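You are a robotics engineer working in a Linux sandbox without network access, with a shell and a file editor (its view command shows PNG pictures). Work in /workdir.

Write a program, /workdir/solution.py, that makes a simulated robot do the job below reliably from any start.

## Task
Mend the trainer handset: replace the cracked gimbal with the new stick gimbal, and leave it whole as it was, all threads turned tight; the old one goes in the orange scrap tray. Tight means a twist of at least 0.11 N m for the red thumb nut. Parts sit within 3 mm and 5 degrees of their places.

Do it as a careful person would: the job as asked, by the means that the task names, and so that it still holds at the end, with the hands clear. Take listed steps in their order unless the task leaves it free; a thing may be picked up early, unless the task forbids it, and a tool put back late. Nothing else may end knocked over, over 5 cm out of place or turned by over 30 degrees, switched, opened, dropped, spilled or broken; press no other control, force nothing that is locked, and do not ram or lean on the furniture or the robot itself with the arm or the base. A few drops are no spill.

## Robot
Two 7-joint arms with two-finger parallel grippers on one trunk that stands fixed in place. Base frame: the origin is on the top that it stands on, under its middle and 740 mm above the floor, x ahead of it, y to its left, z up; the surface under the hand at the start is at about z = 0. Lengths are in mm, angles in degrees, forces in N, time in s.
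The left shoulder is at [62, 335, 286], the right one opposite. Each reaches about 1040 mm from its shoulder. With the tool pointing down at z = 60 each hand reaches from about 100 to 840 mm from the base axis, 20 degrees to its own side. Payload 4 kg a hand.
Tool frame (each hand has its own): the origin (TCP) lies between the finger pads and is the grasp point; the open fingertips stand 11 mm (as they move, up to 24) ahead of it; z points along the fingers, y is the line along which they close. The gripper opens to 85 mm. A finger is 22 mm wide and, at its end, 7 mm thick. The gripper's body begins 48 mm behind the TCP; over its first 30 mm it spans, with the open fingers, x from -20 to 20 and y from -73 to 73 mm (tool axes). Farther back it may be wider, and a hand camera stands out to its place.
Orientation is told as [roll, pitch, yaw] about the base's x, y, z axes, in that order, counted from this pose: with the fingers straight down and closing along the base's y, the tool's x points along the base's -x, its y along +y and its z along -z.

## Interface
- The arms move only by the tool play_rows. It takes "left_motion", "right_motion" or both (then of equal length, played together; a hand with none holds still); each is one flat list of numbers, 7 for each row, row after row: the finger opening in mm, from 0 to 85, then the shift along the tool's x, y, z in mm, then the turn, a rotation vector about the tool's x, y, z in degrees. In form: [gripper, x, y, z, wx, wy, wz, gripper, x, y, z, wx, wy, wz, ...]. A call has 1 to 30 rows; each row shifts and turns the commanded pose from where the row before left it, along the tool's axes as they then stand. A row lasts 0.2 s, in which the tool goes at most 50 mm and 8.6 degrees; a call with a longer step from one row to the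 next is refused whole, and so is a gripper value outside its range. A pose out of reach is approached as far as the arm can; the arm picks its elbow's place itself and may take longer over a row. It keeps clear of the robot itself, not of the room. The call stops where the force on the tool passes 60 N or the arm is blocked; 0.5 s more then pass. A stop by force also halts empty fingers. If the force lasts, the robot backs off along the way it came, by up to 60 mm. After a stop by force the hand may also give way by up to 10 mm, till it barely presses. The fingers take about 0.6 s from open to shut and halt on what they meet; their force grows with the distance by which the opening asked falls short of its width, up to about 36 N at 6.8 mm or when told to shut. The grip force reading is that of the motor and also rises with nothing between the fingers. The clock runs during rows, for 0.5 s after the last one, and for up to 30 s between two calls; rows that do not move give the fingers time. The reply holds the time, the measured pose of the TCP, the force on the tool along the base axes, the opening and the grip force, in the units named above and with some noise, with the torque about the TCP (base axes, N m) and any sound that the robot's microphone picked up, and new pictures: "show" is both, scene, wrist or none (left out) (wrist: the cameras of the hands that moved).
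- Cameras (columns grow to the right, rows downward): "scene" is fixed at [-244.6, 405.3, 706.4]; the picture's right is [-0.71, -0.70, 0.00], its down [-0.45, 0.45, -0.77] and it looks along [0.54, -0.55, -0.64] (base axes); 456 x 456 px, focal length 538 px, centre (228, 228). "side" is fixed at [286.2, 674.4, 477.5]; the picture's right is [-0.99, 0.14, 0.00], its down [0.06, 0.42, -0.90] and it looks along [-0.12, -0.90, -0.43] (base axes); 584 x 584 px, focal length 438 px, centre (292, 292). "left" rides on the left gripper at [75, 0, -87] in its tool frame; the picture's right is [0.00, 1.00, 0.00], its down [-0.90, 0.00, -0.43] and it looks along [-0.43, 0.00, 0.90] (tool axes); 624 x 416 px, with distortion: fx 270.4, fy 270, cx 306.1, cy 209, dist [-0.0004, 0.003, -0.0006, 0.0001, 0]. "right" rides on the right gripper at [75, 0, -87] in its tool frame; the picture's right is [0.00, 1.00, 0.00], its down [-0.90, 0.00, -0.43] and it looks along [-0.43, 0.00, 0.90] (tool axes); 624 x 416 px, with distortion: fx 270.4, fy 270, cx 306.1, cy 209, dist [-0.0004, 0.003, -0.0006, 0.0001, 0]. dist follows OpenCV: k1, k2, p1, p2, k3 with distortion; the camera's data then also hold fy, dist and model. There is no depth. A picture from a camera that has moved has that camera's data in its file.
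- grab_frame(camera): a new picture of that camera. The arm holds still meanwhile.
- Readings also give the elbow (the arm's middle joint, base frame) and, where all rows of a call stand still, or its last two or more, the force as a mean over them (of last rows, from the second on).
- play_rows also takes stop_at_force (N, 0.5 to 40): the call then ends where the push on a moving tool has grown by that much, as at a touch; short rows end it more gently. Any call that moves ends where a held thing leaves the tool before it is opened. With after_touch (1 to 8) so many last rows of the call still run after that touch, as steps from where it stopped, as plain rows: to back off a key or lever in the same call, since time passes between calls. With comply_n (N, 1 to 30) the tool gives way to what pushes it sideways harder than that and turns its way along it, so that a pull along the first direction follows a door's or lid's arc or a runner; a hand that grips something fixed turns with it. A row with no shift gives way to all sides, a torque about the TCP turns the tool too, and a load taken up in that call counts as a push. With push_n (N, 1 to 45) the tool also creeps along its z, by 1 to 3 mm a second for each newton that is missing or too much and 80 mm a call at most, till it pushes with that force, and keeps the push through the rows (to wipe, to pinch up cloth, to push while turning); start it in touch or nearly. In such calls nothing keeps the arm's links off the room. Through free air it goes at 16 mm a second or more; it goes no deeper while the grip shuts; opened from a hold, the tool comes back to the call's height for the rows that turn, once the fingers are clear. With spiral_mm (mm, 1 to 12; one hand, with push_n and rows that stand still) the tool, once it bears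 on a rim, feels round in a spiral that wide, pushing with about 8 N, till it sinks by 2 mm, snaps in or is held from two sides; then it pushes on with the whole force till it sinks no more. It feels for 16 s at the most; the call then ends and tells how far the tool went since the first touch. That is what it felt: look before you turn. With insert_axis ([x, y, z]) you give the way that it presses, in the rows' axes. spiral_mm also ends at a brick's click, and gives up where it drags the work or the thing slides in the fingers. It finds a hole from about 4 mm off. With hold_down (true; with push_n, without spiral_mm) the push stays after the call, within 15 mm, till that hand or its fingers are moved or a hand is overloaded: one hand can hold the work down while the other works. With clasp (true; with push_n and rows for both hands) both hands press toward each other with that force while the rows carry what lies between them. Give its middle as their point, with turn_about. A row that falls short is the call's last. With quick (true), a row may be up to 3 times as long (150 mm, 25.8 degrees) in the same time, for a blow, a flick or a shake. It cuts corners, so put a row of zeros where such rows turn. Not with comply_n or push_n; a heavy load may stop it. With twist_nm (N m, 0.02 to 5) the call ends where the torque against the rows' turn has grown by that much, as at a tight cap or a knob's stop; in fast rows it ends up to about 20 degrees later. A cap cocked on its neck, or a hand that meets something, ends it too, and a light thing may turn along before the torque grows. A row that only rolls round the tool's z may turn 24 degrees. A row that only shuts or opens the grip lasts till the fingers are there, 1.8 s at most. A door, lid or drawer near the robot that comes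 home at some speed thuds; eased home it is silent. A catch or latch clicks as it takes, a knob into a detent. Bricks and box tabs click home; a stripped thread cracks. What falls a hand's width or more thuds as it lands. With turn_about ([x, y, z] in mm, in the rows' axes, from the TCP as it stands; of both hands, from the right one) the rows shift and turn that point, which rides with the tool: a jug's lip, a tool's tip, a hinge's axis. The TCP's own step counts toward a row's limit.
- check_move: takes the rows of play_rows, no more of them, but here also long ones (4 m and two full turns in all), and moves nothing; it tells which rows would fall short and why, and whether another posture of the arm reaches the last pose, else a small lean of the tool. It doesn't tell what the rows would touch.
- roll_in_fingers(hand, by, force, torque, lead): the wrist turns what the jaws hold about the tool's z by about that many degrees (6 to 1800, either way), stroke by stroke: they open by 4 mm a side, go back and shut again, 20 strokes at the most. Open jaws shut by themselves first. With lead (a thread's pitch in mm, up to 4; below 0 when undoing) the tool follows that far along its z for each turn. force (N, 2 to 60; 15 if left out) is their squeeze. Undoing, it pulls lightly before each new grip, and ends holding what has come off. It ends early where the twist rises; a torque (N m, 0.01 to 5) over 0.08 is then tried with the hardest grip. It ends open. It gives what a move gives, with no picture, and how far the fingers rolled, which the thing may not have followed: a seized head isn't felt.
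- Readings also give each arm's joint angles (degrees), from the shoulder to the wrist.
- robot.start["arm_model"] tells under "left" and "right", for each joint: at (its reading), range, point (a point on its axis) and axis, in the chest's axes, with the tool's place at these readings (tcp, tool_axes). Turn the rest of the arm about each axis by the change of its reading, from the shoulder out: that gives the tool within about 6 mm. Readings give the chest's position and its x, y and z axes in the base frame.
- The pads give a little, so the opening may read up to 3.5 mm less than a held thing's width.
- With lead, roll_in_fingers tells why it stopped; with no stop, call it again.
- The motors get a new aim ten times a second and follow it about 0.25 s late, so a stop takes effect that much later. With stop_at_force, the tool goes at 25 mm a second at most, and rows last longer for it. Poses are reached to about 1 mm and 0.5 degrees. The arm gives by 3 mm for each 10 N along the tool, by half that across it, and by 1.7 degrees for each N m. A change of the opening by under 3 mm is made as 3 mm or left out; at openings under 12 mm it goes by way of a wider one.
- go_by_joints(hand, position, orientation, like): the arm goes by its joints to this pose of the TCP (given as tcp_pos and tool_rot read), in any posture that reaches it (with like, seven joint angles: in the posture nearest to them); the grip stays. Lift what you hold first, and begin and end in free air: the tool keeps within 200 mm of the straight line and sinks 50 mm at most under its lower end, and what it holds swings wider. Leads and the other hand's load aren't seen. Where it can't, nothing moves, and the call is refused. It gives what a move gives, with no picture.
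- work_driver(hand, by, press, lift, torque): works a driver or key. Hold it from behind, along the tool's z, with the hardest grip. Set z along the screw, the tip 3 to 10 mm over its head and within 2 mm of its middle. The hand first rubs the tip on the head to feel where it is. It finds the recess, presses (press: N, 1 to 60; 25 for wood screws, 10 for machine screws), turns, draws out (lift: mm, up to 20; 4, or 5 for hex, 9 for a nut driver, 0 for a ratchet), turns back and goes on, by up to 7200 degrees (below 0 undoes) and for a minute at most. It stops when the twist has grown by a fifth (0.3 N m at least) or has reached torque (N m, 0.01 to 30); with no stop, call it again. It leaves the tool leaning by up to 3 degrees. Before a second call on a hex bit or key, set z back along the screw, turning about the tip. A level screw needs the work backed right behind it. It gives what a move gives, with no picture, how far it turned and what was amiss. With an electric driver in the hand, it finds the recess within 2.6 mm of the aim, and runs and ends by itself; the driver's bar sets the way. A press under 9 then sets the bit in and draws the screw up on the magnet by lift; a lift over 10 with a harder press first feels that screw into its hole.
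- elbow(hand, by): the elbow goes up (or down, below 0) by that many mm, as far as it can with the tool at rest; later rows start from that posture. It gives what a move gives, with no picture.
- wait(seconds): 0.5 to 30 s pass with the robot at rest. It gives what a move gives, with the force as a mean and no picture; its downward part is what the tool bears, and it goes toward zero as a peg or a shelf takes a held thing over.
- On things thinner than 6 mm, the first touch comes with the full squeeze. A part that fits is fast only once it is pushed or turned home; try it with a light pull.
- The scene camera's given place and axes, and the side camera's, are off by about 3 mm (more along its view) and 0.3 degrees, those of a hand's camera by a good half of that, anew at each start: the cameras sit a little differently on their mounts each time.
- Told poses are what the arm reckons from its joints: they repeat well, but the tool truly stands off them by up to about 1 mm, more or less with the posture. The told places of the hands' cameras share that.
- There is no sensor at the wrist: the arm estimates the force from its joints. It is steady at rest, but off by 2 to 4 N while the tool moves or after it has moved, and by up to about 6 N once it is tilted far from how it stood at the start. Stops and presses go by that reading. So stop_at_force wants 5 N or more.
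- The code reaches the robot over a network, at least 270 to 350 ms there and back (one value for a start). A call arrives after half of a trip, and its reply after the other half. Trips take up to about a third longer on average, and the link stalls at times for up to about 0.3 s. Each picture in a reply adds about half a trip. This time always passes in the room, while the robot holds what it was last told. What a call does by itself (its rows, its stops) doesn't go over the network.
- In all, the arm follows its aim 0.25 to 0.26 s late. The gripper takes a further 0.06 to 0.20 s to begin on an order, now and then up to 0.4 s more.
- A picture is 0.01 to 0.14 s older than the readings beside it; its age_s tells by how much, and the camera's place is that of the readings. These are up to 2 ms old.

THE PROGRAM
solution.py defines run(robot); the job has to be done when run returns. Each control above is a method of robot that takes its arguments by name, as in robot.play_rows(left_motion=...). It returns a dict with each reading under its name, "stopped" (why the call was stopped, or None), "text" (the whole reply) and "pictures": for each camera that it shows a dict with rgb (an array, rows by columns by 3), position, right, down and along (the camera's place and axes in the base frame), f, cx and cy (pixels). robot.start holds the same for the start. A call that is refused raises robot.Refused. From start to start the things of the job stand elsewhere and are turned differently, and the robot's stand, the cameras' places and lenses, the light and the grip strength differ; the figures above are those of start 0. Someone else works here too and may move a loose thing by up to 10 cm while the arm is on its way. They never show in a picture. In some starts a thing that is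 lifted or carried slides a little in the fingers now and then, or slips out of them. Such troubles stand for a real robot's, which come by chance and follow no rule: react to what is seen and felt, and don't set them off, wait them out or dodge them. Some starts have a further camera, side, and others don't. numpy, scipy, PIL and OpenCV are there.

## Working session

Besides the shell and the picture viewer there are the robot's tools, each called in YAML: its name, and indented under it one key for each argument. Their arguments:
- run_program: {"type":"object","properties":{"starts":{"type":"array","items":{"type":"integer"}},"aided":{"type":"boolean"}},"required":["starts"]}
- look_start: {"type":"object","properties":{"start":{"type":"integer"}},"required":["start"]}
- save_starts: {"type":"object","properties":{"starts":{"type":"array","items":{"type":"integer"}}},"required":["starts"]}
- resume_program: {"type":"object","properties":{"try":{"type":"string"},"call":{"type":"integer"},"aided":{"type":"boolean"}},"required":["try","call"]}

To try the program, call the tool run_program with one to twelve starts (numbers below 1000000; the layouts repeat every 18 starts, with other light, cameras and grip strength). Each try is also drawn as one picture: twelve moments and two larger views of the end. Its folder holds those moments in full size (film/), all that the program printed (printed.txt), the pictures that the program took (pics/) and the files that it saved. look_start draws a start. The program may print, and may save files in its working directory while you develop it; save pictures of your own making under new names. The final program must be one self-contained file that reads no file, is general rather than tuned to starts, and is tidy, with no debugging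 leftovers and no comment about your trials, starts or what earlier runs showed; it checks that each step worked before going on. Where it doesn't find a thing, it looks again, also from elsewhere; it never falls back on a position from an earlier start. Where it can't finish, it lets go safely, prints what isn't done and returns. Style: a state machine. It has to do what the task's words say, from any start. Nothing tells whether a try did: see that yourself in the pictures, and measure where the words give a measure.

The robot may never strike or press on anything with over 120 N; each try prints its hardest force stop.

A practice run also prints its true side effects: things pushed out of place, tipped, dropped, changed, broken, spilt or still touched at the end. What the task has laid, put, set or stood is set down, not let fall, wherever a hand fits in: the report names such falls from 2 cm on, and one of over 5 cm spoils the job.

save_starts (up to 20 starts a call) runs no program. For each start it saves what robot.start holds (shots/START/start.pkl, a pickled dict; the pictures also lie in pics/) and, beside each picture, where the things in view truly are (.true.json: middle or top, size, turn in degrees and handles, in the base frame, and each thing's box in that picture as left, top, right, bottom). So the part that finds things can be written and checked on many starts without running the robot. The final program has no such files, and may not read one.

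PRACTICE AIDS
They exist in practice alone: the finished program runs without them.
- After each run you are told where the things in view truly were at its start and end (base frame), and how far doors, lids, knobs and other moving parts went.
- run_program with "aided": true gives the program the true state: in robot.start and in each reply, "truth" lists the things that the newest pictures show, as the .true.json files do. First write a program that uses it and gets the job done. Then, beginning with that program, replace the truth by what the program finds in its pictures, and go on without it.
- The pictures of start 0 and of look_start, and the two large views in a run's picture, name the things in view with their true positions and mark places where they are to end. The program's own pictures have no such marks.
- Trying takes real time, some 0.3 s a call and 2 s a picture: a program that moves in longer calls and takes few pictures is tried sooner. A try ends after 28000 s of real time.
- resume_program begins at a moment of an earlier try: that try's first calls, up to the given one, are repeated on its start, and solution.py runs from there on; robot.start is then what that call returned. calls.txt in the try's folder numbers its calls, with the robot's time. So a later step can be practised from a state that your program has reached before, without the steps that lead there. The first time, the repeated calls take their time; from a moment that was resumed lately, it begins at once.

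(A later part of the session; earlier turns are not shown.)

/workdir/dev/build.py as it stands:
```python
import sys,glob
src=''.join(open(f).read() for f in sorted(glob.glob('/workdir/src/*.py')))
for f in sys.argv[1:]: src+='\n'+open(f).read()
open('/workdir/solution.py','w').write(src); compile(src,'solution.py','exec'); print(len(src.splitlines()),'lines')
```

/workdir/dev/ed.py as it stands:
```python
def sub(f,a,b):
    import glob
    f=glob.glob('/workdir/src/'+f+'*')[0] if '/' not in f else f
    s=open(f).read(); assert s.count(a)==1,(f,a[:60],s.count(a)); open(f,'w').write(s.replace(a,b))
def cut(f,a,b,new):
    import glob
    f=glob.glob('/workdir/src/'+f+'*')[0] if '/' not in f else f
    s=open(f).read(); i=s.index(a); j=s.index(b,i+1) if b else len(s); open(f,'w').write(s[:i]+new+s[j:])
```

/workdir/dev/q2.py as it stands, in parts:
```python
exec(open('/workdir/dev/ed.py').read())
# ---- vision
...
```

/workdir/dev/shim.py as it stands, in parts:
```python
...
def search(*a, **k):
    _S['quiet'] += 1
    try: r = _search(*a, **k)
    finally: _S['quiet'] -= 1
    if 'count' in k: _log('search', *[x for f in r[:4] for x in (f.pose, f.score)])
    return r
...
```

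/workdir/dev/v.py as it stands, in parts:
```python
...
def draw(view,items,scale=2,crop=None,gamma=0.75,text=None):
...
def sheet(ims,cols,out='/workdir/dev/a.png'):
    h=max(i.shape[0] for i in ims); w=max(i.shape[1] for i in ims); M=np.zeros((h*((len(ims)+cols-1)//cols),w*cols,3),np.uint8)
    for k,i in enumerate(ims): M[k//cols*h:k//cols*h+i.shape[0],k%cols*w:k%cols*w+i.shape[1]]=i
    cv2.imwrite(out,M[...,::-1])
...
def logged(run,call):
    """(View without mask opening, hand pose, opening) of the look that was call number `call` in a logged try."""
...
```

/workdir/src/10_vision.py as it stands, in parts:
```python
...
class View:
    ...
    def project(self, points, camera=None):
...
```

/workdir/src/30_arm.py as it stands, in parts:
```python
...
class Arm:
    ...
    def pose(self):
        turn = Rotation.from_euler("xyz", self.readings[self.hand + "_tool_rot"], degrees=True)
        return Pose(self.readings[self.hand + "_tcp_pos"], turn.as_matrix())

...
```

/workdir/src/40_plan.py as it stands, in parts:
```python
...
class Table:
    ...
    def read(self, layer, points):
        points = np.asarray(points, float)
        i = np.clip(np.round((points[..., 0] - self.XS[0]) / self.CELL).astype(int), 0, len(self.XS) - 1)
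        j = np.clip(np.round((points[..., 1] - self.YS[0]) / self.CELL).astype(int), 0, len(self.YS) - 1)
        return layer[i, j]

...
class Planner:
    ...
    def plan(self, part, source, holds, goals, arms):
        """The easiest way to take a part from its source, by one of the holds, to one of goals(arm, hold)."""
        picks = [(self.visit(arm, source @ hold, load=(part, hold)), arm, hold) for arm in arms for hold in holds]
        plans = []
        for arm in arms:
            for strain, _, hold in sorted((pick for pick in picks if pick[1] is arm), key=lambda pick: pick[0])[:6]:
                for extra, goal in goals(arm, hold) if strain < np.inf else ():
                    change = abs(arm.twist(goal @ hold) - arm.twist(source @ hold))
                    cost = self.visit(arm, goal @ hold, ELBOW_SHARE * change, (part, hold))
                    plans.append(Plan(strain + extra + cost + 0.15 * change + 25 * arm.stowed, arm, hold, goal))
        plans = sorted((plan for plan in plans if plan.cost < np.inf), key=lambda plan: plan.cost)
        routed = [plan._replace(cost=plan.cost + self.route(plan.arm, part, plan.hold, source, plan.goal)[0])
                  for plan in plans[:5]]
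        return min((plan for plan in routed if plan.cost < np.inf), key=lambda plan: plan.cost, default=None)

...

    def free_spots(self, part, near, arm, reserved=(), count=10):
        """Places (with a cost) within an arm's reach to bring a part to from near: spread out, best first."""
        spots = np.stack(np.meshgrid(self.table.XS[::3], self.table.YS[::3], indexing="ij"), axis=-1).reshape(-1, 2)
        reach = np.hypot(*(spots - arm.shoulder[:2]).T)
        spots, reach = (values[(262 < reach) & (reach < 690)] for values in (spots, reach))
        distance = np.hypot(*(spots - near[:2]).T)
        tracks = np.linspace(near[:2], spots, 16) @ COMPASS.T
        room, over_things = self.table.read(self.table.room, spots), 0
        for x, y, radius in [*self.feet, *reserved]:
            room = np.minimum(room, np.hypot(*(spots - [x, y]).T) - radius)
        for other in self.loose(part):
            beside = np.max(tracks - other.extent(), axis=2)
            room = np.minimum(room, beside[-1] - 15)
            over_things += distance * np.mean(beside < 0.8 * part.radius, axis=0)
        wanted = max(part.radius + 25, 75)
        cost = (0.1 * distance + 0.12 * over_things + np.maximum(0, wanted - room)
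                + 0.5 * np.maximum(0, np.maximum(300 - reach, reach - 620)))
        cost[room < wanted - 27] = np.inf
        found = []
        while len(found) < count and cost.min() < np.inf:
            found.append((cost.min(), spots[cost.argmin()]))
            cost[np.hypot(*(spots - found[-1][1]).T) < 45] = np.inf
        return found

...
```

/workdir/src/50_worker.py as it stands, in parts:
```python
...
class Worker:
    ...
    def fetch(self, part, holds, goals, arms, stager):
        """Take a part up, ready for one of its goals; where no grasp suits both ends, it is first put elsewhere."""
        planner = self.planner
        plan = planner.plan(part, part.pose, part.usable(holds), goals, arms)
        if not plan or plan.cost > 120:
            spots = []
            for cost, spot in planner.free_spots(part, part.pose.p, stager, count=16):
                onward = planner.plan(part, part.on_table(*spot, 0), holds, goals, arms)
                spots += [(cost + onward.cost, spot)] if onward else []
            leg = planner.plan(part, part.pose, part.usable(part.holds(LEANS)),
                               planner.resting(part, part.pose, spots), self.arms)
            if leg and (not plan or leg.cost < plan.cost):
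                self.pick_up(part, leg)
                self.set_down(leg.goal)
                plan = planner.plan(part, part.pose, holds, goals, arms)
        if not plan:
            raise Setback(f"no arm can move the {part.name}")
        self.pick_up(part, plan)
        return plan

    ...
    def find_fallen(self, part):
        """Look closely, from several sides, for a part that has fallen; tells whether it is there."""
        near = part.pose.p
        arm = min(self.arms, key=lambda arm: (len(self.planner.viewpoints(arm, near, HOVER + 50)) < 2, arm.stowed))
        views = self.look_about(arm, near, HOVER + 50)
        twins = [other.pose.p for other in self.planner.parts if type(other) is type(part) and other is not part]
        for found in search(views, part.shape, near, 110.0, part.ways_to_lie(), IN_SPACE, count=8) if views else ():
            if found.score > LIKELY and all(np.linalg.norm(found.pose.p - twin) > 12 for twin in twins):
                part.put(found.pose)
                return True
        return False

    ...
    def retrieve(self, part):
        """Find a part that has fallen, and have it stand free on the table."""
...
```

```bash
cd /workdir && python - <<'E'
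exec(open('/workdir/dev/ed.py').read())
sub('50','if found.score > LIKELY and all(np.linalg.norm(found.pose.p - twin) > 12','if found.score > 0.6 and all(np.linalg.norm(found.pose.p - twin) > 12')
sub('40','reserved=(), count=10):','reserved=(), count=20):')
sub('50','planner.free_spots(part, part.pose.p, stager, count=16)','planner.free_spots(part, part.pose.p, stager)')
sub('40','for plan in plans[:5]]','for plan in plans[:8]]')
sub('50','plan.cost > 120:','plan.cost > 135:')
E
time python dev/t_plan.py | sed 's/ lean0//g; s/\.//g; s/  */ /g; s/MORE. //'
```

```text
0 w[6 9] main right w9 y0 0/140 r c72 [ 505 -305] 0/140 r c58 [370 40] | face r c72 [250 190] | crac r c31 [ 334 -306] | new r c104 lean10 [145 55] | new r c54 [ 292 -110] 16s
1 w[96 98] | hand r c35 [213 -29] main left w27 y0 0/110 l c66 [ 10 -170] 0/140 l c43 [400 -95] | face l c125 [385 340] | crac l c21 [ 221 -293] | new l c30 [212 -76] 12s
2 w[inf inf] | hand r c48 [257 285] main right w15 y0 0/140 r c83 [100 130] 0/140 r c74 [ 340 -170] | face r c78 [250 25] | crac r c182 [355 145] | crac l c99 lean10 [ 45 528] | new r c246 lean20 [355 145] | new r c35 [223 318] 18s
3 w[inf 14] main right w14 y0 0/110 r c58 [220 -20] 0/140 r c49 [325 25] | face r c141 [ 445 -170] | crac r c106 [295 -65] | crac l c40 [ 186 -193] | new l c235 lean30 [220 340] | new r c56 [176 126] 18s
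22 w[117 104] | hand l c46 [205 43] main left w24 y0 0/140 l c97 [ 325 -110] 0/140 l c77 [ -20 -170] | face l c125 [370 385] | crac l c21 [ 190 -168] | new r c64 [325 190] | new l c56 [192 -2] 16s
5 w[5 7] main right w7 y0 0/140 r c73 [ 475 -230] 0/140 r c59 [385 145] | face r c78 [250 250] | crac r c26 [ 321 -225] | new r c59 [295 -34] 10s
6 w[inf inf] | hand r c63 lean10 [ 313 -485] main right w29 y0 0/100 r c50 [ 550 -575] 0/130 r c57 [ 355 -245] | face r c68 [ 415 -695] | crac r c22 [ 482 -369] | new r c29 [ 358 -473] 9s
7 w[inf inf] | hand r c57 [223 -9] main right w19 y0 0/130 r c59 [100 130] 0/140 r c38 [355 130] | face r c136 [ 535 -350] | crac r c41 [ 297 -249] | new r c32 [260 -38] 12s
8 w[8 5] main right w5 y0 0/140 r c39 [130 160] 0/140 r c49 [385 -80] | face r c150 [ 520 -350] | crac r c29 [ 251 -174] | new r c27 [255 45] 10s
9 w[7 6] main left w7 y0 0/140 l c60 [370 -65] 0/140 l c62 [ 430 -155] | face l c85 [325 475] | crac l c26 [ 222 -147] | new l c119 lean10 [205 -20] | new l c27 [312 81] 15s
10 w[8 5] main left w8 y0 0/140 l c59 [ 115 -155] 0/140 l c45 [ 385 -200] | face l c75 [340 205] | crac l c34 [ 252 -330] | new l c45 [243 -89] 10s
11 w[15 inf] main left w15 y0 0/110 l c52 [ 10 -170] 0/140 l c56 [ 400 -200] | face l c130 [340 205] | crac l c131 [340 -5] | crac r c57 [ 341 -345] | new l c52 [ 222 -197] 17s
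12 w[19 5] main left w19 y0 0/140 l c67 [295 -35] 0/140 l c54 [520 280] | face l c73 [355 385] | crac l c25 [ 151 -131] | new l c148 lean30 [265 550] | new l c35 [268 102] 18s
13 w[6 7] main left w6 y0 0/140 l c65 [160 -20] 0/140 l c67 [490 355] | face l c102 [ 385 -185] | crac l c25 [ 186 -175] | new l c34 [316 12] 10s
14 w[98 97] | hand l c38 [203 -48] main right w29 y25 0/130 r c91 [205 115] 0/140 r c45 [295 160] | face r c146 [ 295 -515] | crac r c24 [ 376 -309] | new r c43 [205 -95] 12s
15 w[41 58] main left w41 y0 0/100 l c52 [ 280 -200] 0/140 l c63 [ 175 -230] | face l c93 [340 190] | crac l c22 [ 411 -117] | new l c63 [219 -72] 10s
16 w[ 9 83] main left w9 y0 0/140 l c34 [ 250 -170] 0/140 l c70 [430 325] | face l c68 [445 130] | crac r c62 [256 337] | new r c109 [295 190] | new l c55 [281 24] 13s
17 w[16 24] main right w24 y0 0/120 r c72 [325 70] 0/140 r c45 [145 130] | face r c111 [ 535 -245] | crac r c44 [ 299 -270] | new r c34 [233 -95] 10s
real	3m56.259s
user	3m52.572s
sys	0m5.208s
```

View /workdir/dev/a.png

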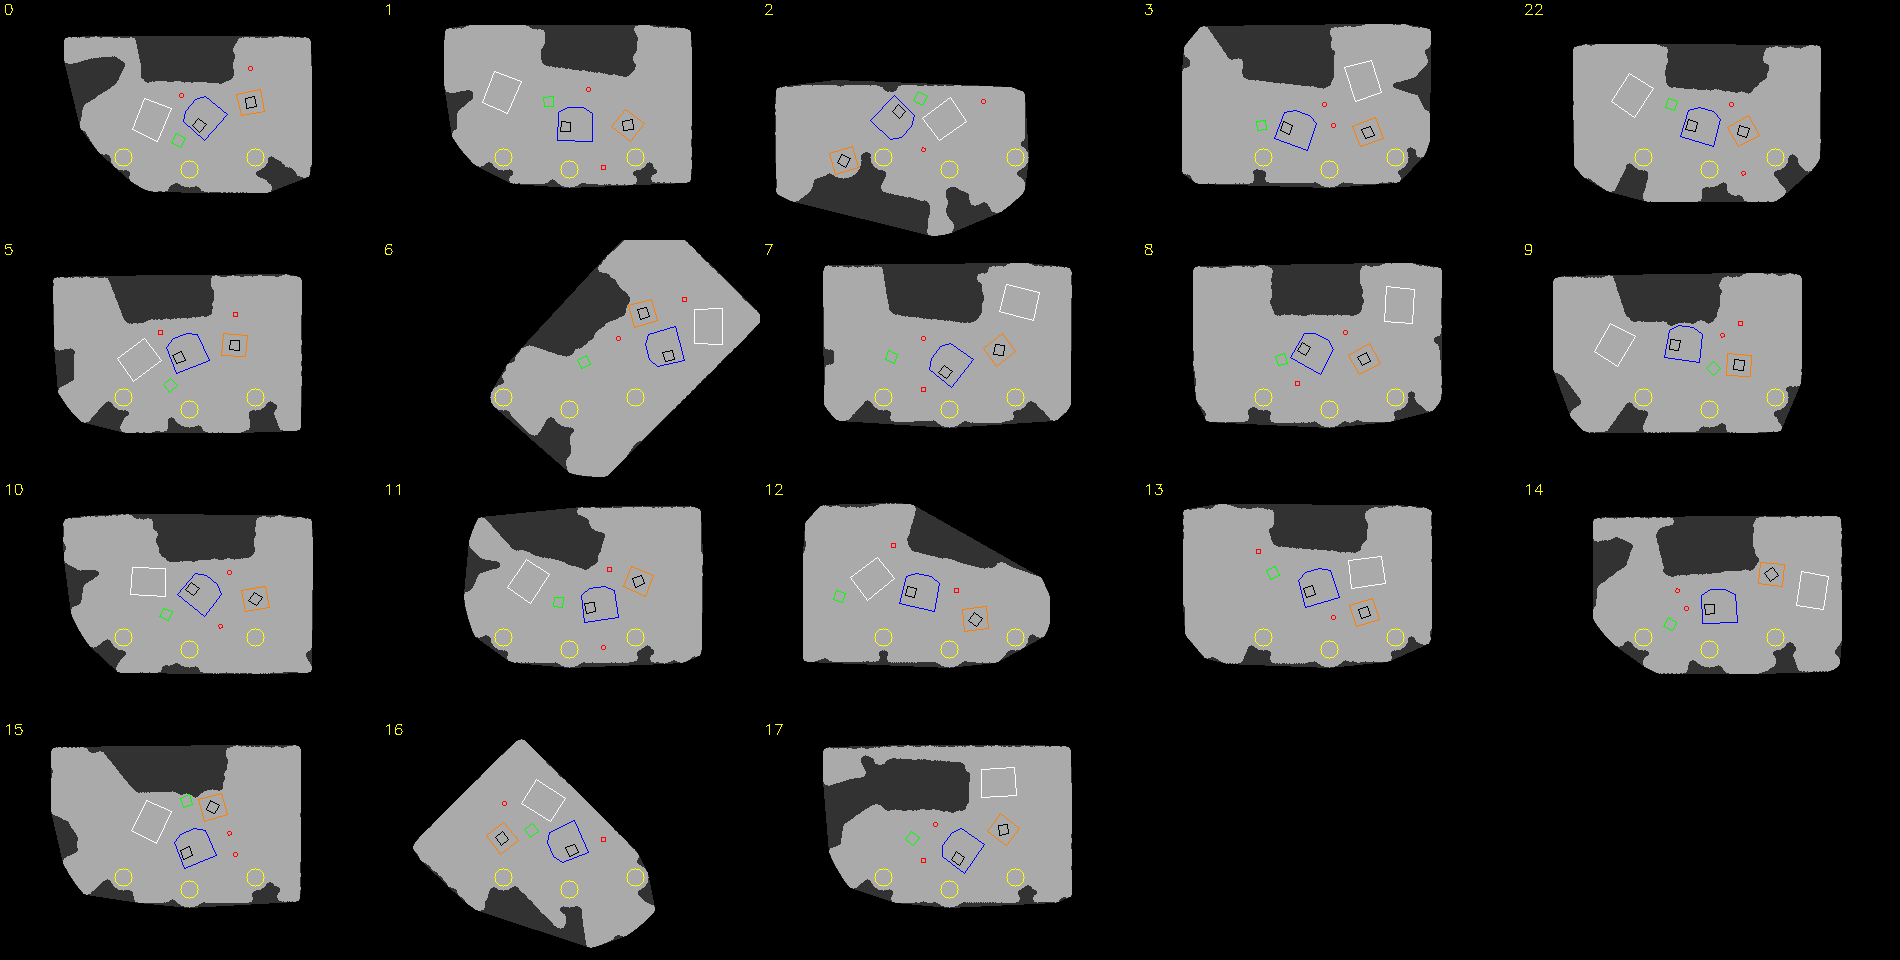

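```bash
cd /workdir && python dev/build.py dev/shim.py dev/chaos.py && python -m pyflakes solution.py 2>/dev/null | head
```

```text
1874 lines
```

run_program:
  starts: [19,20,21,23,26,27,28,30,31,35]
  aided: true

```text
start 19: the program ran to its end; ended at 1674 s after 747 calls; force stops 0; side effects: none; picture: runs/021_start19/film.png
truly, at the start (base frame, mm): blue handset body middle [207.0, -27.0, 27.0], turned -91.0 degrees; stick gimbal middle [194.0, 20.0, 40.0], turned -91.0 degrees; stick gimbal middle [342.0, 103.0, 26.0], turned -85.0 degrees; handset faceplate middle [193.0, -27.0, 48.0], turned -91.0 degrees; red thumb nut middle [142.0, -26.0, 48.0], turned -91.0 degrees; red thumb nut middle [244.0, -27.0, 48.0], turned -91.0 degrees; cracked gimbal middle [193.0, -74.0, 40.0], turned -91.0 degrees; orange scrap tray top [221.0, -295.0, 4.0], turned 52.0 degrees; leaflet middle [594.0, -93.0, 133.0], turned -97.0 degrees; orange scrap tray middle [221.0, -295.0, 15.0], turned -128.0 degrees
truly, at the end (base frame, mm): blue handset body middle [231.0, -31.0, 27.0], turned -90.0 degrees; stick gimbal middle [217.0, 15.0, 40.0], turned -90.0 degrees; stick gimbal middle [377.0, 60.0, 24.0], turned -59.0 degrees; handset faceplate middle [252.0, 267.0, 10.0], turned -48.0 degrees; red thumb nut middle [67.0, -64.0, 7.0], turned 141.0 degrees; red thumb nut middle [414.0, -5.0, 7.0], turned 86.0 degrees; cracked gimbal middle [221.0, -297.0, 30.0], turned -83.0 degrees; orange scrap tray top [222.0, -297.0, 4.0], turned 52.0 degrees
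UNDO_NUTS: dropped thumb n
UNDO_NUTS: dropped thumb n
LIFT_PLATE: dropped facepla
SCRAP_OLD: dropped cracked
FIT_NEW: the new gimbal has moved
FIT_NEW: dropped new gim
FIT_NEW: the new gimbal is nowhere to be seen
FIT_NEW: the new gimbal is nowhere to be seen
FIT_NEW: the new gimbal is nowhere to be seen
FIT_NEW: the new gimbal is nowhere to be seen
FIT_NEW: the new gimbal is nowhere to be seen
FIT_NEW: the new gimbal is nowhere to be seen
FIT_NEW: the new gimbal is nowhere to be seen
FIT_NEW: the new gimbal is nowhere to be seen
FIT_NEW: the new gimbal is nowhere to be seen
FIT_NEW: the new gimbal is nowhere to be seen
Not done: fit the new gimbal; put the faceplate back; put the thumb nuts back and tighten them; leave the handset where it was; check the work
sim 1673 real 2443 calls 747

start 20: the program ran to its end; ended at 2271 s after 1034 calls; force stops 3, the hardest at 87 N; side effects: none; picture: runs/021_start20/film.png
truly, at the start (base frame, mm): blue handset body middle [266.0, 287.0, 27.0], turned 136.0 degrees; stick gimbal middle [309.0, 264.0, 40.0], turned 136.0 degrees; stick gimbal middle [25.0, 217.0, 26.0], turned -86.0 degrees; handset faceplate middle [275.0, 296.0, 48.0], turned 136.0 degrees; red thumb nut middle [310.0, 333.0, 48.0], turned 136.0 degrees; red thumb nut middle [240.0, 260.0, 48.0], turned 136.0 degrees; cracked gimbal middle [241.0, 329.0, 40.0], turned 136.0 degrees; orange scrap tray top [43.0, 521.0, 4.0], turned -73.0 degrees
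truly, at the end (base frame, mm): blue handset body middle [295.0, 346.0, 27.0], turned 158.0 degrees; stick gimbal middle [343.0, 341.0, 40.0], turned 158.0 degrees; stick gimbal middle [256.0, 376.0, 40.0], turned -22.0 degrees; handset faceplate middle [299.0, 359.0, 48.0], turned 158.0 degrees; red thumb nut middle [318.0, 406.0, 48.0], turned 73.0 degrees; red thumb nut middle [228.0, 230.0, 7.0], turned -117.0 degrees; cracked gimbal middle [42.0, 521.0, 30.0], turned -118.0 degrees; orange scrap tray top [43.0, 521.0, 4.0], turned -73.0 degrees; orange scrap tray middle [43.0, 521.0, 15.0], turned 107.0 degrees
UNDO_NUTS: dropped thumb n
UNDO_NUTS: dropped thumb n
LIFT_PLATE: dropped facepla
SCRAP_OLD: dropped cracked
SCRAP_OLD: the scrap tray has moved
FIT_NEW: dropped new gim
FIT_NEW: dropped new gim
FIT_PLATE: dropped facepla
FIT_PLATE: dropped facepla
DO_UP_NUTS: dropped thumb n
DO_UP_NUTS: dropped thumb n
DO_UP_NUTS: dropped thumb n
DO_UP_NUTS: the thumb nut is not where it was
DO_UP_NUTS: the thumb nut is not where it was
DO_UP_NUTS: the thumb nut is not where it was
DO_UP_NUTS: the fingers missed the thumb nut
DO_UP_NUTS: the thumb nut is not where it was
DO_UP_NUTS: the fingers missed the thumb nut
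DO_UP_NUTS: the left hand was stopped: stopped in row 8 (left hand): the force on the tool passed its limit at 87 N (the readings are from after the stop); the commanded pose is now the measured one
DO_UP_NUTS: the left hand was stopped: stopped in row 4 (left hand): the force on the tool passed its limit at 60 N (the readings are from after the stop); the commanded pose is now the measured one
DO_UP_NUTS: the left hand was stopped: stopped in row 5 (left hand): the force on the tool passed its limit at 60 N (the readings are from after the stop); the commanded pose is now the measured one
While letting go: the thumb nut is no longer in the fingers
Not done: put the thumb nuts back and tighten them; leave the handset where it was; check the work
sim 2270 real 3083 calls 1034

start 21: the program ran to its end; ended at 456 s after 253 calls; force stops 0; side effects: none; picture: runs/021_start21/film.png
truly, at the start (base frame, mm): blue handset body middle [204.0, 162.0, 27.0], turned -110.0 degrees; stick gimbal middle [207.0, 211.0, 40.0], turned -110.0 degrees; stick gimbal middle [148.0, 345.0, 26.0], turned 12.0 degrees; handset faceplate middle [191.0, 167.0, 48.0], turned -110.0 degrees; red thumb nut middle [143.0, 184.0, 48.0], turned -110.0 degrees; red thumb nut middle [239.0, 149.0, 48.0], turned -110.0 degrees; cracked gimbal middle [175.0, 122.0, 40.0], turned -110.0 degrees; orange scrap tray top [187.0, -194.0, 4.0], turned 111.0 degrees; leaflet middle [531.0, 208.0, 133.0], turned -97.0 degrees; orange scrap tray middle [187.0, -194.0, 15.0], turned -69.0 degrees
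truly, at the end (base frame, mm): blue handset body middle [203.0, 163.0, 27.0], turned -110.0 degrees; stick gimbal middle [207.0, 211.0, 40.0], turned -110.0 degrees; stick gimbal middle [148.0, 345.0, 26.0], turned 12.0 degrees; handset faceplate middle [191.0, 168.0, 48.0], turned -110.0 degrees; red thumb nut middle [33.0, 186.0, 10.0], turned 103.0 degrees; red thumb nut middle [239.0, 150.0, 48.0], turned -110.0 degrees; cracked gimbal middle [174.0, 124.0, 40.0], turned -110.0 degrees; orange scrap tray top [187.0, -194.0, 4.0], turned 111.0 degrees; orange scrap tray middle [187.0, -194.0, 15.0], turned -69.0 degrees
UNDO_NUTS: dropped thumb n
UNDO_NUTS: the right arm has no way there: it found no way there; nothing moved
UNDO_NUTS: the right arm has no way there: it found no way there; nothing moved
UNDO_NUTS: the right arm has no way there: it found no way there; nothing moved
UNDO_NUTS: the right arm has no way there: it found no way there; nothing moved
UNDO_NUTS: the right arm has no way there: it found no way there; nothing moved
UNDO_NUTS: the right arm has no way there: it found no way there; nothing moved
UNDO_NUTS: the right arm has no way there: it found no way there; nothing moved
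UNDO_NUTS: the right arm has no way there: it found no way there; nothing moved
UNDO_NUTS: the right arm has no way there: it found no way there; nothing moved
UNDO_NUTS: the right arm has no way there: it found no way there; nothing moved
UNDO_NUTS: the right arm has no way there: it found no way there; nothing moved
Not done: take the thumb nuts off; take the faceplate off; put the cracked gimbal in the scrap tray; fit the new gimbal; put the faceplate back; put the thumb nuts back and tighten them; leave the handset where it was; check the work
sim 455 real 888 calls 242

start 23: the program ran to its end; ended at 1679 s after 703 calls; force stops 0; side effects: none; picture: runs/021_start23/film.png
truly, at the start (base frame, mm): blue handset body middle [289.0, 16.0, 27.0], turned -68.0 degrees; stick gimbal middle [259.0, 54.0, 40.0], turned -68.0 degrees; stick gimbal middle [120.0, 96.0, 26.0], turned -51.0 degrees; handset faceplate middle [276.0, 11.0, 48.0], turned -68.0 degrees; red thumb nut middle [229.0, -8.0, 48.0], turned -68.0 degrees; red thumb nut middle [324.0, 30.0, 48.0], turned -68.0 degrees; cracked gimbal middle [294.0, -33.0, 40.0], turned -68.0 degrees; orange scrap tray top [317.0, -227.0, 4.0], turned 87.0 degrees; leaflet middle [551.0, 115.0, 133.0], turned -86.0 degrees; orange scrap tray middle [317.0, -227.0, 15.0], turned -93.0 degrees
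truly, at the end (base frame, mm): blue handset body middle [282.0, 17.0, 27.0], turned -68.0 degrees; stick gimbal middle [252.0, 55.0, 40.0], turned -68.0 degrees; stick gimbal middle [120.0, 96.0, 26.0], turned -51.0 degrees; handset faceplate middle [221.0, 235.0, 10.0], turned -61.0 degrees; red thumb nut middle [474.0, -201.0, 7.0], turned 55.0 degrees; red thumb nut middle [355.0, 189.0, 7.0], turned 159.0 degrees; cracked gimbal middle [332.0, -130.0, 24.0], turned 50.0 degrees; orange scrap tray top [317.0, -227.0, 4.0], turned 87.0 degrees
UNDO_NUTS: dropped thumb n
UNDO_NUTS: dropped thumb n
LIFT_PLATE: dropped facepla
LIFT_PLATE: the right hand was stopped: stopped in row 6 (right hand): the held thing left the tool; the commanded pose is now the measured one
SCRAP_OLD: dropped cracked
SCRAP_OLD: the cracked gimbal is nowhere to be seen
SCRAP_OLD: the cracked gimbal is nowhere to be seen
SCRAP_OLD: the cracked gimbal is nowhere to be seen
SCRAP_OLD: the cracked gimbal is nowhere to be seen
SCRAP_OLD: the cracked gimbal is nowhere to be seen
SCRAP_OLD: the cracked gimbal is nowhere to be seen
SCRAP_OLD: the cracked gimbal is nowhere to be seen
SCRAP_OLD: the cracked gimbal is nowhere to be seen
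SCRAP_OLD: the cracked gimbal is nowhere to be seen
SCRAP_OLD: the cracked gimbal is nowhere to be seen
SCRAP_OLD: the cracked gimbal is nowhere to be seen
Not done: put the cracked gimbal in the scrap tray; fit the new gimbal; put the faceplate back; put the thumb nuts back and tighten them; leave the handset where it was; check the work
sim 1679 real 2331 calls 703

start 26: the program ran to its end; ended at 1164 s after 451 calls; force stops 0; side effects: none; picture: runs/021_start26/film.png
truly, at the start (base frame, mm): blue handset body middle [290.0, 80.0, 27.0], turned -120.0 degrees; stick gimbal middle [302.0, 127.0, 40.0], turned -120.0 degrees; stick gimbal middle [247.0, 243.0, 26.0], turned 105.0 degrees; handset faceplate middle [278.0, 87.0, 48.0], turned -120.0 degrees; red thumb nut middle [234.0, 112.0, 48.0], turned -120.0 degrees; red thumb nut middle [322.0, 61.0, 48.0], turned -120.0 degrees; cracked gimbal middle [255.0, 46.0, 40.0], turned -120.0 degrees; orange scrap tray top [250.0, -173.0, 4.0], turned 118.0 degrees; leaflet middle [578.0, 71.0, 133.0], turned -91.0 degrees; orange scrap tray middle [250.0, -173.0, 15.0], turned -62.0 degrees
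truly, at the end (base frame, mm): blue handset body middle [290.0, 80.0, 27.0], turned -120.0 degrees; stick gimbal middle [301.0, 128.0, 40.0], turned -120.0 degrees; stick gimbal middle [247.0, 243.0, 26.0], turned 105.0 degrees; handset faceplate middle [278.0, 87.0, 48.0], turned -120.0 degrees; red thumb nut middle [208.0, 125.0, 10.0], turned 57.0 degrees; red thumb nut middle [322.0, 62.0, 48.0], turned -120.0 degrees; cracked gimbal middle [254.0, 46.0, 40.0], turned -120.0 degrees; orange scrap tray top [250.0, -173.0, 4.0], turned 118.0 degrees; orange scrap tray middle [250.0, -173.0, 15.0], turned -62.0 degrees
UNDO_NUTS: dropped thumb n
UNDO_NUTS: the thumb nut is nowhere to be seen
UNDO_NUTS: the thumb nut is nowhere to be seen
UNDO_NUTS: the thumb nut is nowhere to be seen
UNDO_NUTS: the thumb nut is nowhere to be seen
UNDO_NUTS: the thumb nut is nowhere to be seen
UNDO_NUTS: the thumb nut is nowhere to be seen
UNDO_NUTS: the thumb nut is nowhere to be seen
UNDO_NUTS: the thumb nut is nowhere to be seen
UNDO_NUTS: the thumb nut is nowhere to be seen
UNDO_NUTS: the thumb nut is nowhere to be seen
UNDO_NUTS: the thumb nut is nowhere to be seen
Not done: take the thumb nuts off; take the faceplate off; put the cracked gimbal in the scrap tray; fit the new gimbal; put the faceplate back; put the thumb nuts back and tighten them; leave the handset where it was; check the work
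sim 1163 real 1661 calls 451

start 27: the program ran to its end; ended at 1657 s after 704 calls; force stops 0; side effects: none; picture: runs/021_start27/film.png
truly, at the start (base frame, mm): blue handset body middle [328.0, 126.0, 27.0], turned -97.0 degrees; stick gimbal middle [320.0, 174.0, 40.0], turned -97.0 degrees; stick gimbal middle [135.0, -22.0, 26.0], turned -58.0 degrees; handset faceplate middle [315.0, 127.0, 48.0], turned -97.0 degrees; red thumb nut middle [264.0, 134.0, 48.0], turned -97.0 degrees; red thumb nut middle [365.0, 121.0, 48.0], turned -97.0 degrees; cracked gimbal middle [309.0, 81.0, 40.0], turned -97.0 degrees; orange scrap tray top [220.0, -147.0, 4.0], turned 86.0 degrees; leaflet middle [543.0, 191.0, 133.0], turned -91.0 degrees; orange scrap tray middle [220.0, -147.0, 15.0], turned -94.0 degrees
truly, at the end (base frame, mm): blue handset body middle [329.0, 126.0, 27.0], turned -97.0 degrees; stick gimbal middle [321.0, 175.0, 40.0], turned -97.0 degrees; stick gimbal middle [135.0, -22.0, 26.0], turned -58.0 degrees; handset faceplate middle [325.0, 475.0, 10.0], turned -67.0 degrees; red thumb nut middle [371.0, -65.0, 7.0], turned 110.0 degrees; red thumb nut middle [429.0, -153.0, 7.0], turned 86.0 degrees; cracked gimbal middle [269.0, -10.0, 19.0], turned 78.0 degrees; orange scrap tray top [220.0, -147.0, 4.0], turned 86.0 degrees
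UNDO_NUTS: dropped thumb n
UNDO_NUTS: dropped thumb n
LIFT_PLATE: dropped facepla
SCRAP_OLD: dropped cracked
SCRAP_OLD: the cracked gimbal is nowhere to be seen
SCRAP_OLD: the cracked gimbal is nowhere to be seen
SCRAP_OLD: the cracked gimbal is nowhere to be seen
SCRAP_OLD: the cracked gimbal is nowhere to be seen
SCRAP_OLD: the cracked gimbal is nowhere to be seen
SCRAP_OLD: the cracked gimbal is nowhere to be seen
SCRAP_OLD: the cracked gimbal is nowhere to be seen
SCRAP_OLD: the cracked gimbal is nowhere to be seen
SCRAP_OLD: the cracked gimbal is nowhere to be seen
SCRAP_OLD: the cracked gimbal is nowhere to be seen
SCRAP_OLD: the cracked gimbal is nowhere to be seen
Not done: put the cracked gimbal in the scrap tray; fit the new gimbal; put the faceplate back; put the thumb nuts back and tighten them; leave the handset where it was; check the work
sim 1656 real 2284 calls 704

start 28: the program ran to its end; ended at 1272 s after 554 calls; force stops 0; side effects: none; picture: runs/021_start28/film.png
truly, at the start (base frame, mm): blue handset body middle [283.0, -60.0, 27.0], turned -129.0 degrees; stick gimbal middle [302.0, -15.0, 40.0], turned -129.0 degrees; stick gimbal middle [177.0, 120.0, 26.0], turned 65.0 degrees; handset faceplate middle [272.0, -52.0, 48.0], turned -129.0 degrees; red thumb nut middle [233.0, -20.0, 48.0], turned -129.0 degrees; red thumb nut middle [312.0, -83.0, 48.0], turned -129.0 degrees; cracked gimbal middle [243.0, -88.0, 40.0], turned -129.0 degrees; orange scrap tray top [252.0, -329.0, 4.0], turned 99.0 degrees; leaflet middle [548.0, -85.0, 133.0], turned -86.0 degrees; orange scrap tray middle [252.0, -329.0, 15.0], turned -81.0 degrees
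truly, at the end (base frame, mm): blue handset body middle [282.0, -59.0, 27.0], turned -127.0 degrees; stick gimbal middle [300.0, -13.0, 40.0], turned -127.0 degrees; stick gimbal middle [177.0, 120.0, 26.0], turned 65.0 degrees; handset faceplate middle [272.0, -50.0, 48.0], turned -127.0 degrees; red thumb nut middle [296.0, 190.0, 7.0], turned 66.0 degrees; red thumb nut middle [328.0, -109.0, 10.0], turned 46.0 degrees; cracked gimbal middle [243.0, -88.0, 40.0], turned -127.0 degrees; orange scrap tray top [252.0, -329.0, 4.0], turned 99.0 degrees
UNDO_NUTS: dropped thumb n
UNDO_NUTS: dropped thumb n
UNDO_NUTS: the thumb nut is nowhere to be seen
UNDO_NUTS: the thumb nut is nowhere to be seen
UNDO_NUTS: the thumb nut is nowhere to be seen
UNDO_NUTS: the thumb nut is nowhere to be seen
UNDO_NUTS: the thumb nut is nowhere to be seen
UNDO_NUTS: the thumb nut is nowhere to be seen
UNDO_NUTS: the thumb nut is nowhere to be seen
UNDO_NUTS: the thumb nut is nowhere to be seen
UNDO_NUTS: the thumb nut is nowhere to be seen
UNDO_NUTS: the thumb nut is nowhere to be seen
Not done: take the thumb nuts off; take the faceplate off; put the cracked gimbal in the scrap tray; fit the new gimbal; put the faceplate back; put the thumb nuts back and tighten them; leave the handset where it was; check the work
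sim 1272 real 1935 calls 554

start 30: the program ran to its end; ended at 1362 s after 655 calls; force stops 0; side effects: none; picture: runs/021_start30/film.png
truly, at the start (base frame, mm): blue handset body middle [289.0, 145.0, 27.0], turned -102.0 degrees; stick gimbal middle [286.0, 194.0, 40.0], turned -102.0 degrees; stick gimbal middle [167.0, 389.0, 26.0], turned 142.0 degrees; handset faceplate middle [276.0, 148.0, 48.0], turned -102.0 degrees; red thumb nut middle [226.0, 159.0, 48.0], turned -102.0 degrees; red thumb nut middle [326.0, 137.0, 48.0], turned -102.0 degrees; cracked gimbal middle [266.0, 102.0, 40.0], turned -102.0 degrees; orange scrap tray top [151.0, -130.0, 4.0], turned 97.0 degrees; leaflet middle [549.0, -20.0, 133.0], turned -103.0 degrees; orange scrap tray middle [151.0, -130.0, 15.0], turned -83.0 degrees
truly, at the end (base frame, mm): blue handset body middle [288.0, 146.0, 27.0], turned -103.0 degrees; stick gimbal middle [111.0, 181.0, 26.0], turned -39.0 degrees; stick gimbal middle [517.0, 179.0, 20.0], turned 158.0 degrees; handset faceplate middle [536.0, 282.0, 10.0], turned -72.0 degrees; red thumb nut middle [296.0, -36.0, 7.0], turned 74.0 degrees; red thumb nut middle [548.0, 184.0, 7.0], turned 177.0 degrees; cracked gimbal middle [148.0, -135.0, 30.0], turned -129.0 degrees; orange scrap tray top [149.0, -135.0, 4.0], turned 96.0 degrees; orange scrap tray middle [149.0, -135.0, 15.0], turned -84.0 degrees
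UNDO_NUTS: dropped thumb n
UNDO_NUTS: dropped thumb n
LIFT_PLATE: dropped facepla
SCRAP_OLD: dropped cracked
FIT_NEW: dropped new gim
FIT_NEW: dropped new gim
FIT_NEW: the new gimbal is nowhere to be seen
FIT_NEW: the new gimbal is nowhere to be seen
FIT_NEW: the new gimbal is nowhere to be seen
FIT_NEW: something is in the way of the new gimbal
FIT_NEW: something is in the way of the new gimbal
FIT_NEW: something is in the way of the new gimbal
FIT_NEW: something is in the way of the new gimbal
FIT_NEW: something is in the way of the new gimbal
FIT_NEW: something is in the way of the new gimbal
FIT_NEW: something is in the way of the new gimbal
Not done: fit the new gimbal; put the faceplate back; put the thumb nuts back and tighten them; leave the handset where it was; check the work
sim 1362 real 2065 calls 655

start 31: the program ran to its end; ended at 1084 s after 507 calls; force stops 0; side effects: none; picture: runs/021_start31/film.png
truly, at the start (base frame, mm): blue handset body middle [315.0, 60.0, 27.0], turned -73.0 degrees; stick gimbal middle [288.0, 101.0, 40.0], turned -73.0 degrees; stick gimbal middle [382.0, 284.0, 26.0], turned -69.0 degrees; handset faceplate middle [302.0, 56.0, 48.0], turned -73.0 degrees; red thumb nut middle [253.0, 41.0, 48.0], turned -73.0 degrees; red thumb nut middle [351.0, 71.0, 48.0], turned -73.0 degrees; cracked gimbal middle [316.0, 11.0, 40.0], turned -73.0 degrees; orange scrap tray top [186.0, -176.0, 4.0], turned 108.0 degrees; leaflet middle [606.0, 62.0, 133.0], turned -94.0 degrees; orange scrap tray middle [186.0, -176.0, 15.0], turned -72.0 degrees
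truly, at the end (base frame, mm): blue handset body middle [313.0, 60.0, 27.0], turned -73.0 degrees; stick gimbal middle [287.0, 101.0, 40.0], turned -73.0 degrees; stick gimbal middle [382.0, 284.0, 26.0], turned -69.0 degrees; handset faceplate middle [300.0, 55.0, 48.0], turned -73.0 degrees; red thumb nut middle [340.0, -125.0, 7.0], turned 52.0 degrees; red thumb nut middle [371.0, 98.0, 34.0], turned -37.0 degrees; cracked gimbal middle [314.0, 11.0, 40.0], turned -73.0 degrees; orange scrap tray top [186.0, -176.0, 4.0], turned 108.0 degrees; leaflet middle [606.0, 62.0, 133.0], turned -94.0 degrees; orange scrap tray middle [186.0, -176.0, 15.0], turned -72.0 degrees
UNDO_NUTS: dropped thumb n
UNDO_NUTS: dropped thumb n
UNDO_NUTS: the left hand was stopped: stopped in row 4 (left hand): the force on the tool changed by as much as was asked; the commanded pose now lies on the row's line, as far along as the tool got
UNDO_NUTS: the left hand was stopped: stopped in row 4 (left hand): the force on the tool changed by as much as was asked; the commanded pose now lies on the row's line, as far along as the tool got
UNDO_NUTS: the left hand was stopped: stopped in row 4 (left hand): the force on the tool changed by as much as was asked; the commanded pose now lies on the row's line, as far along as the tool got
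UNDO_NUTS: the left hand was stopped: stopped in row 4 (left hand): the force on the tool changed by as much as was asked; the commanded pose now lies on the row's line, as far along as the tool got
UNDO_NUTS: the left hand was stopped: stopped in row 4 (left hand): the force on the tool changed by as much as was asked; the commanded pose now lies on the row's line, as far along as the tool got
UNDO_NUTS: the left hand was stopped: stopped in row 4 (left hand): the force on the tool changed by as much as was asked; the commanded pose now lies on the row's line, as far along as the tool got
UNDO_NUTS: the left hand was stopped: stopped in row 4 (left hand): the force on the tool changed by as much as was asked; the commanded pose now lies on the row's line, as far along as the tool got
UNDO_NUTS: the left hand was stopped: stopped in row 5 (left hand): the force on the tool changed by as much as was asked; the commanded pose now lies on the row's line, as far along as the tool got
UNDO_NUTS: the left hand was stopped: stopped in row 4 (left hand): the force on the tool changed by as much as was asked; the commanded pose now lies on the row's line, as far along as the tool got
UNDO_NUTS: the left hand was stopped: stopped in row 4 (left hand): the force on the tool changed by as much as was asked; the commanded pose now lies on the row's line, as far along as the tool got
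Not done: take the thumb nuts off; take the faceplate off; put the cracked gimbal in the scrap tray; fit the new gimbal; put the faceplate back; put the thumb nuts back and tighten them; leave the handset where it was; check the work
sim 1084 real 1663 calls 507

start 35: the program ran to its end; ended at 1826 s after 783 calls; force stops 0; side effects: none; picture: runs/021_start35/film.png
truly, at the start (base frame, mm): blue handset body middle [200.0, -56.0, 27.0], turned -35.0 degrees; stick gimbal middle [154.0, -40.0, 40.0], turned -35.0 degrees; stick gimbal middle [253.0, 187.0, 26.0], turned 141.0 degrees; handset faceplate middle [192.0, -67.0, 48.0], turned -35.0 degrees; red thumb nut middle [163.0, -109.0, 48.0], turned -35.0 degrees; red thumb nut middle [221.0, -26.0, 48.0], turned -35.0 degrees; cracked gimbal middle [231.0, -94.0, 40.0], turned -35.0 degrees; orange scrap tray top [297.0, -273.0, 4.0], turned 53.0 degrees; leaflet middle [498.0, 121.0, 133.0], turned -93.0 degrees; orange scrap tray middle [297.0, -273.0, 15.0], turned -127.0 degrees
truly, at the end (base frame, mm): blue handset body middle [200.0, -57.0, 27.0], turned -36.0 degrees; stick gimbal middle [155.0, -40.0, 40.0], turned -36.0 degrees; stick gimbal middle [253.0, 187.0, 26.0], turned 141.0 degrees; handset faceplate middle [520.0, -321.0, 10.0], turned -96.0 degrees; red thumb nut middle [354.0, -143.0, 7.0], turned -179.0 degrees; red thumb nut middle [146.0, 131.0, 7.0], turned 155.0 degrees; cracked gimbal middle [258.0, -185.0, 24.0], turned -164.0 degrees; orange scrap tray top [298.0, -273.0, 4.0], turned 53.0 degrees; leaflet middle [498.0, 121.0, 133.0], turned -93.0 degrees
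UNDO_NUTS: dropped thumb n
UNDO_NUTS: dropped thumb n
UNDO_NUTS: the right hand was stopped: stopped in row 20 (right hand): the force on the tool changed by as much as was asked; the commanded pose now lies on the row's line, as far along as the tool got
UNDO_NUTS: the right hand was stopped: stopped in row 20 (right hand): the force on the tool changed by as much as was asked; the commanded pose now lies on the row's line, as far along as the tool got
UNDO_NUTS: the right hand was stopped: stopped in row 19 (right hand): the force on the tool changed by as much as was asked; the commanded pose now lies on the row's line, as far along as the tool got
UNDO_NUTS: the right hand was stopped: stopped in row 20 (right hand): the force on the tool changed by as much as was asked; the commanded pose now lies on the row's line, as far along as the tool got
UNDO_NUTS: the right hand was stopped: stopped in row 5 (right hand): the force on the tool changed by as much as was asked; the commanded pose now lies on the row's line, as far along as the tool got
UNDO_NUTS: the right hand was stopped: stopped in row 20 (right hand): the force on the tool changed by as much as was asked; the commanded pose now lies on the row's line, as far along as the tool got
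LIFT_PLATE: dropped facepla
SCRAP_OLD: dropped cracked
SCRAP_OLD: the cracked gimbal is nowhere to be seen
SCRAP_OLD: the cracked gimbal is nowhere to be seen
SCRAP_OLD: the cracked gimbal is nowhere to be seen
SCRAP_OLD: the cracked gimbal is nowhere to be seen
SCRAP_OLD: the cracked gimbal is nowhere to be seen
SCRAP_OLD: the cracked gimbal is nowhere to be seen
SCRAP_OLD: the cracked gimbal is nowhere to be seen
SCRAP_OLD: the cracked gimbal is nowhere to be seen
SCRAP_OLD: the cracked gimbal is nowhere to be seen
SCRAP_OLD: the cracked gimbal is nowhere to be seen
SCRAP_OLD: the cracked gimbal is nowhere to be seen
Not done: put the cracked gimbal in the scrap tray; fit the new gimbal; put the faceplate back; put the thumb nuts back and tighten them; leave the handset where it was; check the work
sim 1826 real 2534 calls 783
```

```bash
cd /workdir && cat > dev/drops.py <<'E'
import re,glob,sys
for f in sorted(glob.glob(f'/workdir/runs/{sys.argv[1]}_*/log.txt')):
    L=[re.sub(r' +',' ',l.strip()) for l in open(f)]; print('==',f.split('/')[-2])
    for i,l in enumerate(L):
        m=re.match(r'[\d.]+ c(\d+) DROP (\w+).* at <(.*)>',l)
        if m:
            tr=se=ms=''; 
            for k in L[i+1:i+70]:
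                key={'thumb':'nut','faceplate':'plate','cracked':'cracked|old','new':'spare|new|gimbal'}[m[2]]
                t=re.search(r'TRUE (%s)\w* (.*)'%key,k)
                if t and not tr: tr=t[2].replace(',','').replace('.0','')
                s=re.search(r'search <(.*?)> ([\d.]+)',k)
                if s and not se: se=re.sub(r'\.\d','',s[1])+' s'+s[2]
                if 'may_stay ->' in k and not ms: ms=k.split()[-1][0]
                if se and ms: break
            print(' c'+m[1],m[2][:5],'@',' '.join(re.sub(r'\.\d','',m[3]).split()[:3]),'| true',tr,'| est',se,ms)
E
python dev/drops.py 021
```

```text
== 021_start19
 c182 thumb @ 28 -77 68 | true  | est 65 -63 -1 y-111 t4 s0.94 T
 c329 thumb @ 2 124 68 | true  | est 324 33 -0 y-81 t7 s0.99 F
 c368 facep @ -107 48 42 | true  | est 256 77 -8 y-55 t16 s1.00 F
 c411 crack @ 170 0 44 | true gimbal [222 -186 26] y-75 t0 | est 221 -186 0 y-85 s0.99 F
 c473 new @ -40 66 80 | true  | est 216 15 13 y5 s0.99 
== 021_start20
 c169 thumb @ -19 -40 80 | true  | est 308 276 36 y142 t1 s0.84 F
 c332 thumb @ 6 105 68 | true  | est 163 163 -1 y140 t1 s0.90 T
 c355 facep @ -150 158 30 | true  | est 269 73 -33 y125 t4 s0.99 F
 c394 crack @ 35 31 68 | true gimbal [227 298 49] y134 t0 | est 226 299 21 y127 s1.00 F
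 c496 new @ 46 9 68 | true  | est 303 246 13 y45 t0 s0.97 F
 c535 new @ 44 69 68 | true  | est 304 247 12 y48 t0 s0.98 F
 c594 facep @ -24 31 42 | true  | est 250 203 -3 y114 t21 s0.98 F
 c633 facep @ -111 156 30 | true  | est 240 80 -39 y116 s1.00 F
 c692 thumb @ -47 -16 80 | true  | est 314 246 38 y105 t22 s0.71 F
 c732 thumb @ -95 15 80 | true  | est 323 196 -0 y98 t14 s0.88 F
 c884 thumb @ -0 51 68 | true  | est 307 321 38 y164 t9 s0.82 F
== 021_start21
 c171 thumb @ 13 -90 68 | true  | est  
== 021_start23
 c160 thumb @ 83 -26 80 | true  | est 273 -66 41 y-83 t12 s0.88 F
 c327 thumb @ -11 67 68 | true  | est 321 36 44 y-68 t41 s1.00 F
 c365 facep @ -0 0 31 | true  | est 268 11 0 y-68 s0.99 F
 c426 crack @ 171 -26 44 | true gimbal [332 -130 24] y50 t90 | est 261 -66 72 y-88 t33 s0.24 
== 021_start26
 c150 thumb @ 2 -83 68 | true  | est 203 131 4 y-115 t34 s0.42 
== 021_start27
 c163 thumb @ 49 -15 80 | true  | est 284 94 40 y-116 t0 s0.88 F
 c326 thumb @ 51 67 68 | true  | est 376 76 41 y-101 t8 s0.90 F
 c365 facep @ -144 -14 42 | true  | est 323 247 -2 y-67 t22 s0.99 F
 c404 crack @ 232 -47 44 | true gimbal [269 -10 19] y78 t124 | est 134 -21 -1 y-94 s0.97 
== 021_start28
 c153 thumb @ -16 -99 68 | true  | est 204 22 -0 y-118 t1 s0.89 F
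 c311 thumb @ 17 83 68 | true  | est 336 -110 5 y-135 t32 s0.36 
== 021_start30
 c149 thumb @ 51 -17 80 | true  | est 324 138 41 y-124 t2 s0.88 F
 c310 thumb @ -19 66 68 | true  | est 343 163 38 y-97 t14 s0.81 F
 c349 facep @ -162 11 42 | true  | est 313 289 -14 y-72 t12 s0.99 F
 c389 crack @ 205 -37 44 | true gimbal [190 -36 26] y-109 t0 | est 190 -36 -0 y-120 s0.97 F
 c464 new @ -192 47 17 | true  | est 357 338 2 y-63 s0.99 F
 c504 new @ -48 73 77 | true  | est 284 194 13 y-88 s0.97 
== 021_start31
 c160 thumb @ -0 -51 62 | true  | est 351 71 40 y-73 t3 s0.89 F
 c333 thumb @ 0 50 62 | true  | est 372 92 28 y-66 t55 s0.78 F
== 021_start35
 c179 thumb @ 84 -10 80 | true  | est 245 -120 41 y-54 t11 s0.92 F
 c351 thumb @ -68 87 68 | true  | est 192 34 0 y-26 t18 s0.88 F
 c477 facep @ 128 0 42 | true  | est 326 -123 -9 y-59 t16 s1.00 F
 c516 crack @ 146 -64 64 | true gimbal [258 -185 24] y-164 t90 | est 263 -159 17 y-66 t41 s0.32 
```

```bash
cd /workdir && cat >> dev/v.py <<'E'
def looks_after(run,call,n=4):
    import re
    cs=[int(m[1]) for l in open(f'/workdir/runs/{run}/log.txt') for m in [re.match(r'\s*[\d.]+ c(\d+) +look \w+\s*$',l)] if m and int(m[1])>call]
    return cs[:n]
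def crop_at(v,p,r,q):
    c=v.project(np.array(p,float)[None])[0]; x=int(np.clip(c[0],r,624-r)); y=int(np.clip(c[1],q,416-q)); return (x-r,y-q,x+r,y+q)
E
cat > dev/q.py <<'E'
exec(open('/workdir/dev/v.py').read())
ims=[]
for run,c,p in (('19',473,(377,60,24)),('23',426,(332,-130,24)),('27',404,(269,-10,19)),('35',516,(258,-185,24)),('26',150,(208,125,10)),('28',311,(328,-109,10)),('31',333,(371,98,34)),('35',351,(192,34,7))):
    for k in looks_after('021_start'+run,c):
        v=logged('021_start'+run,k)[0]; big=p[2]>15 and run!='31'
        ims.append(draw(v,[],2 if big else 3,crop_at(v,p,57 if big else 38,54 if big else 36),text=run))
sheet(ims,8)
E
python dev/q.py
```

```text
(no output)
```

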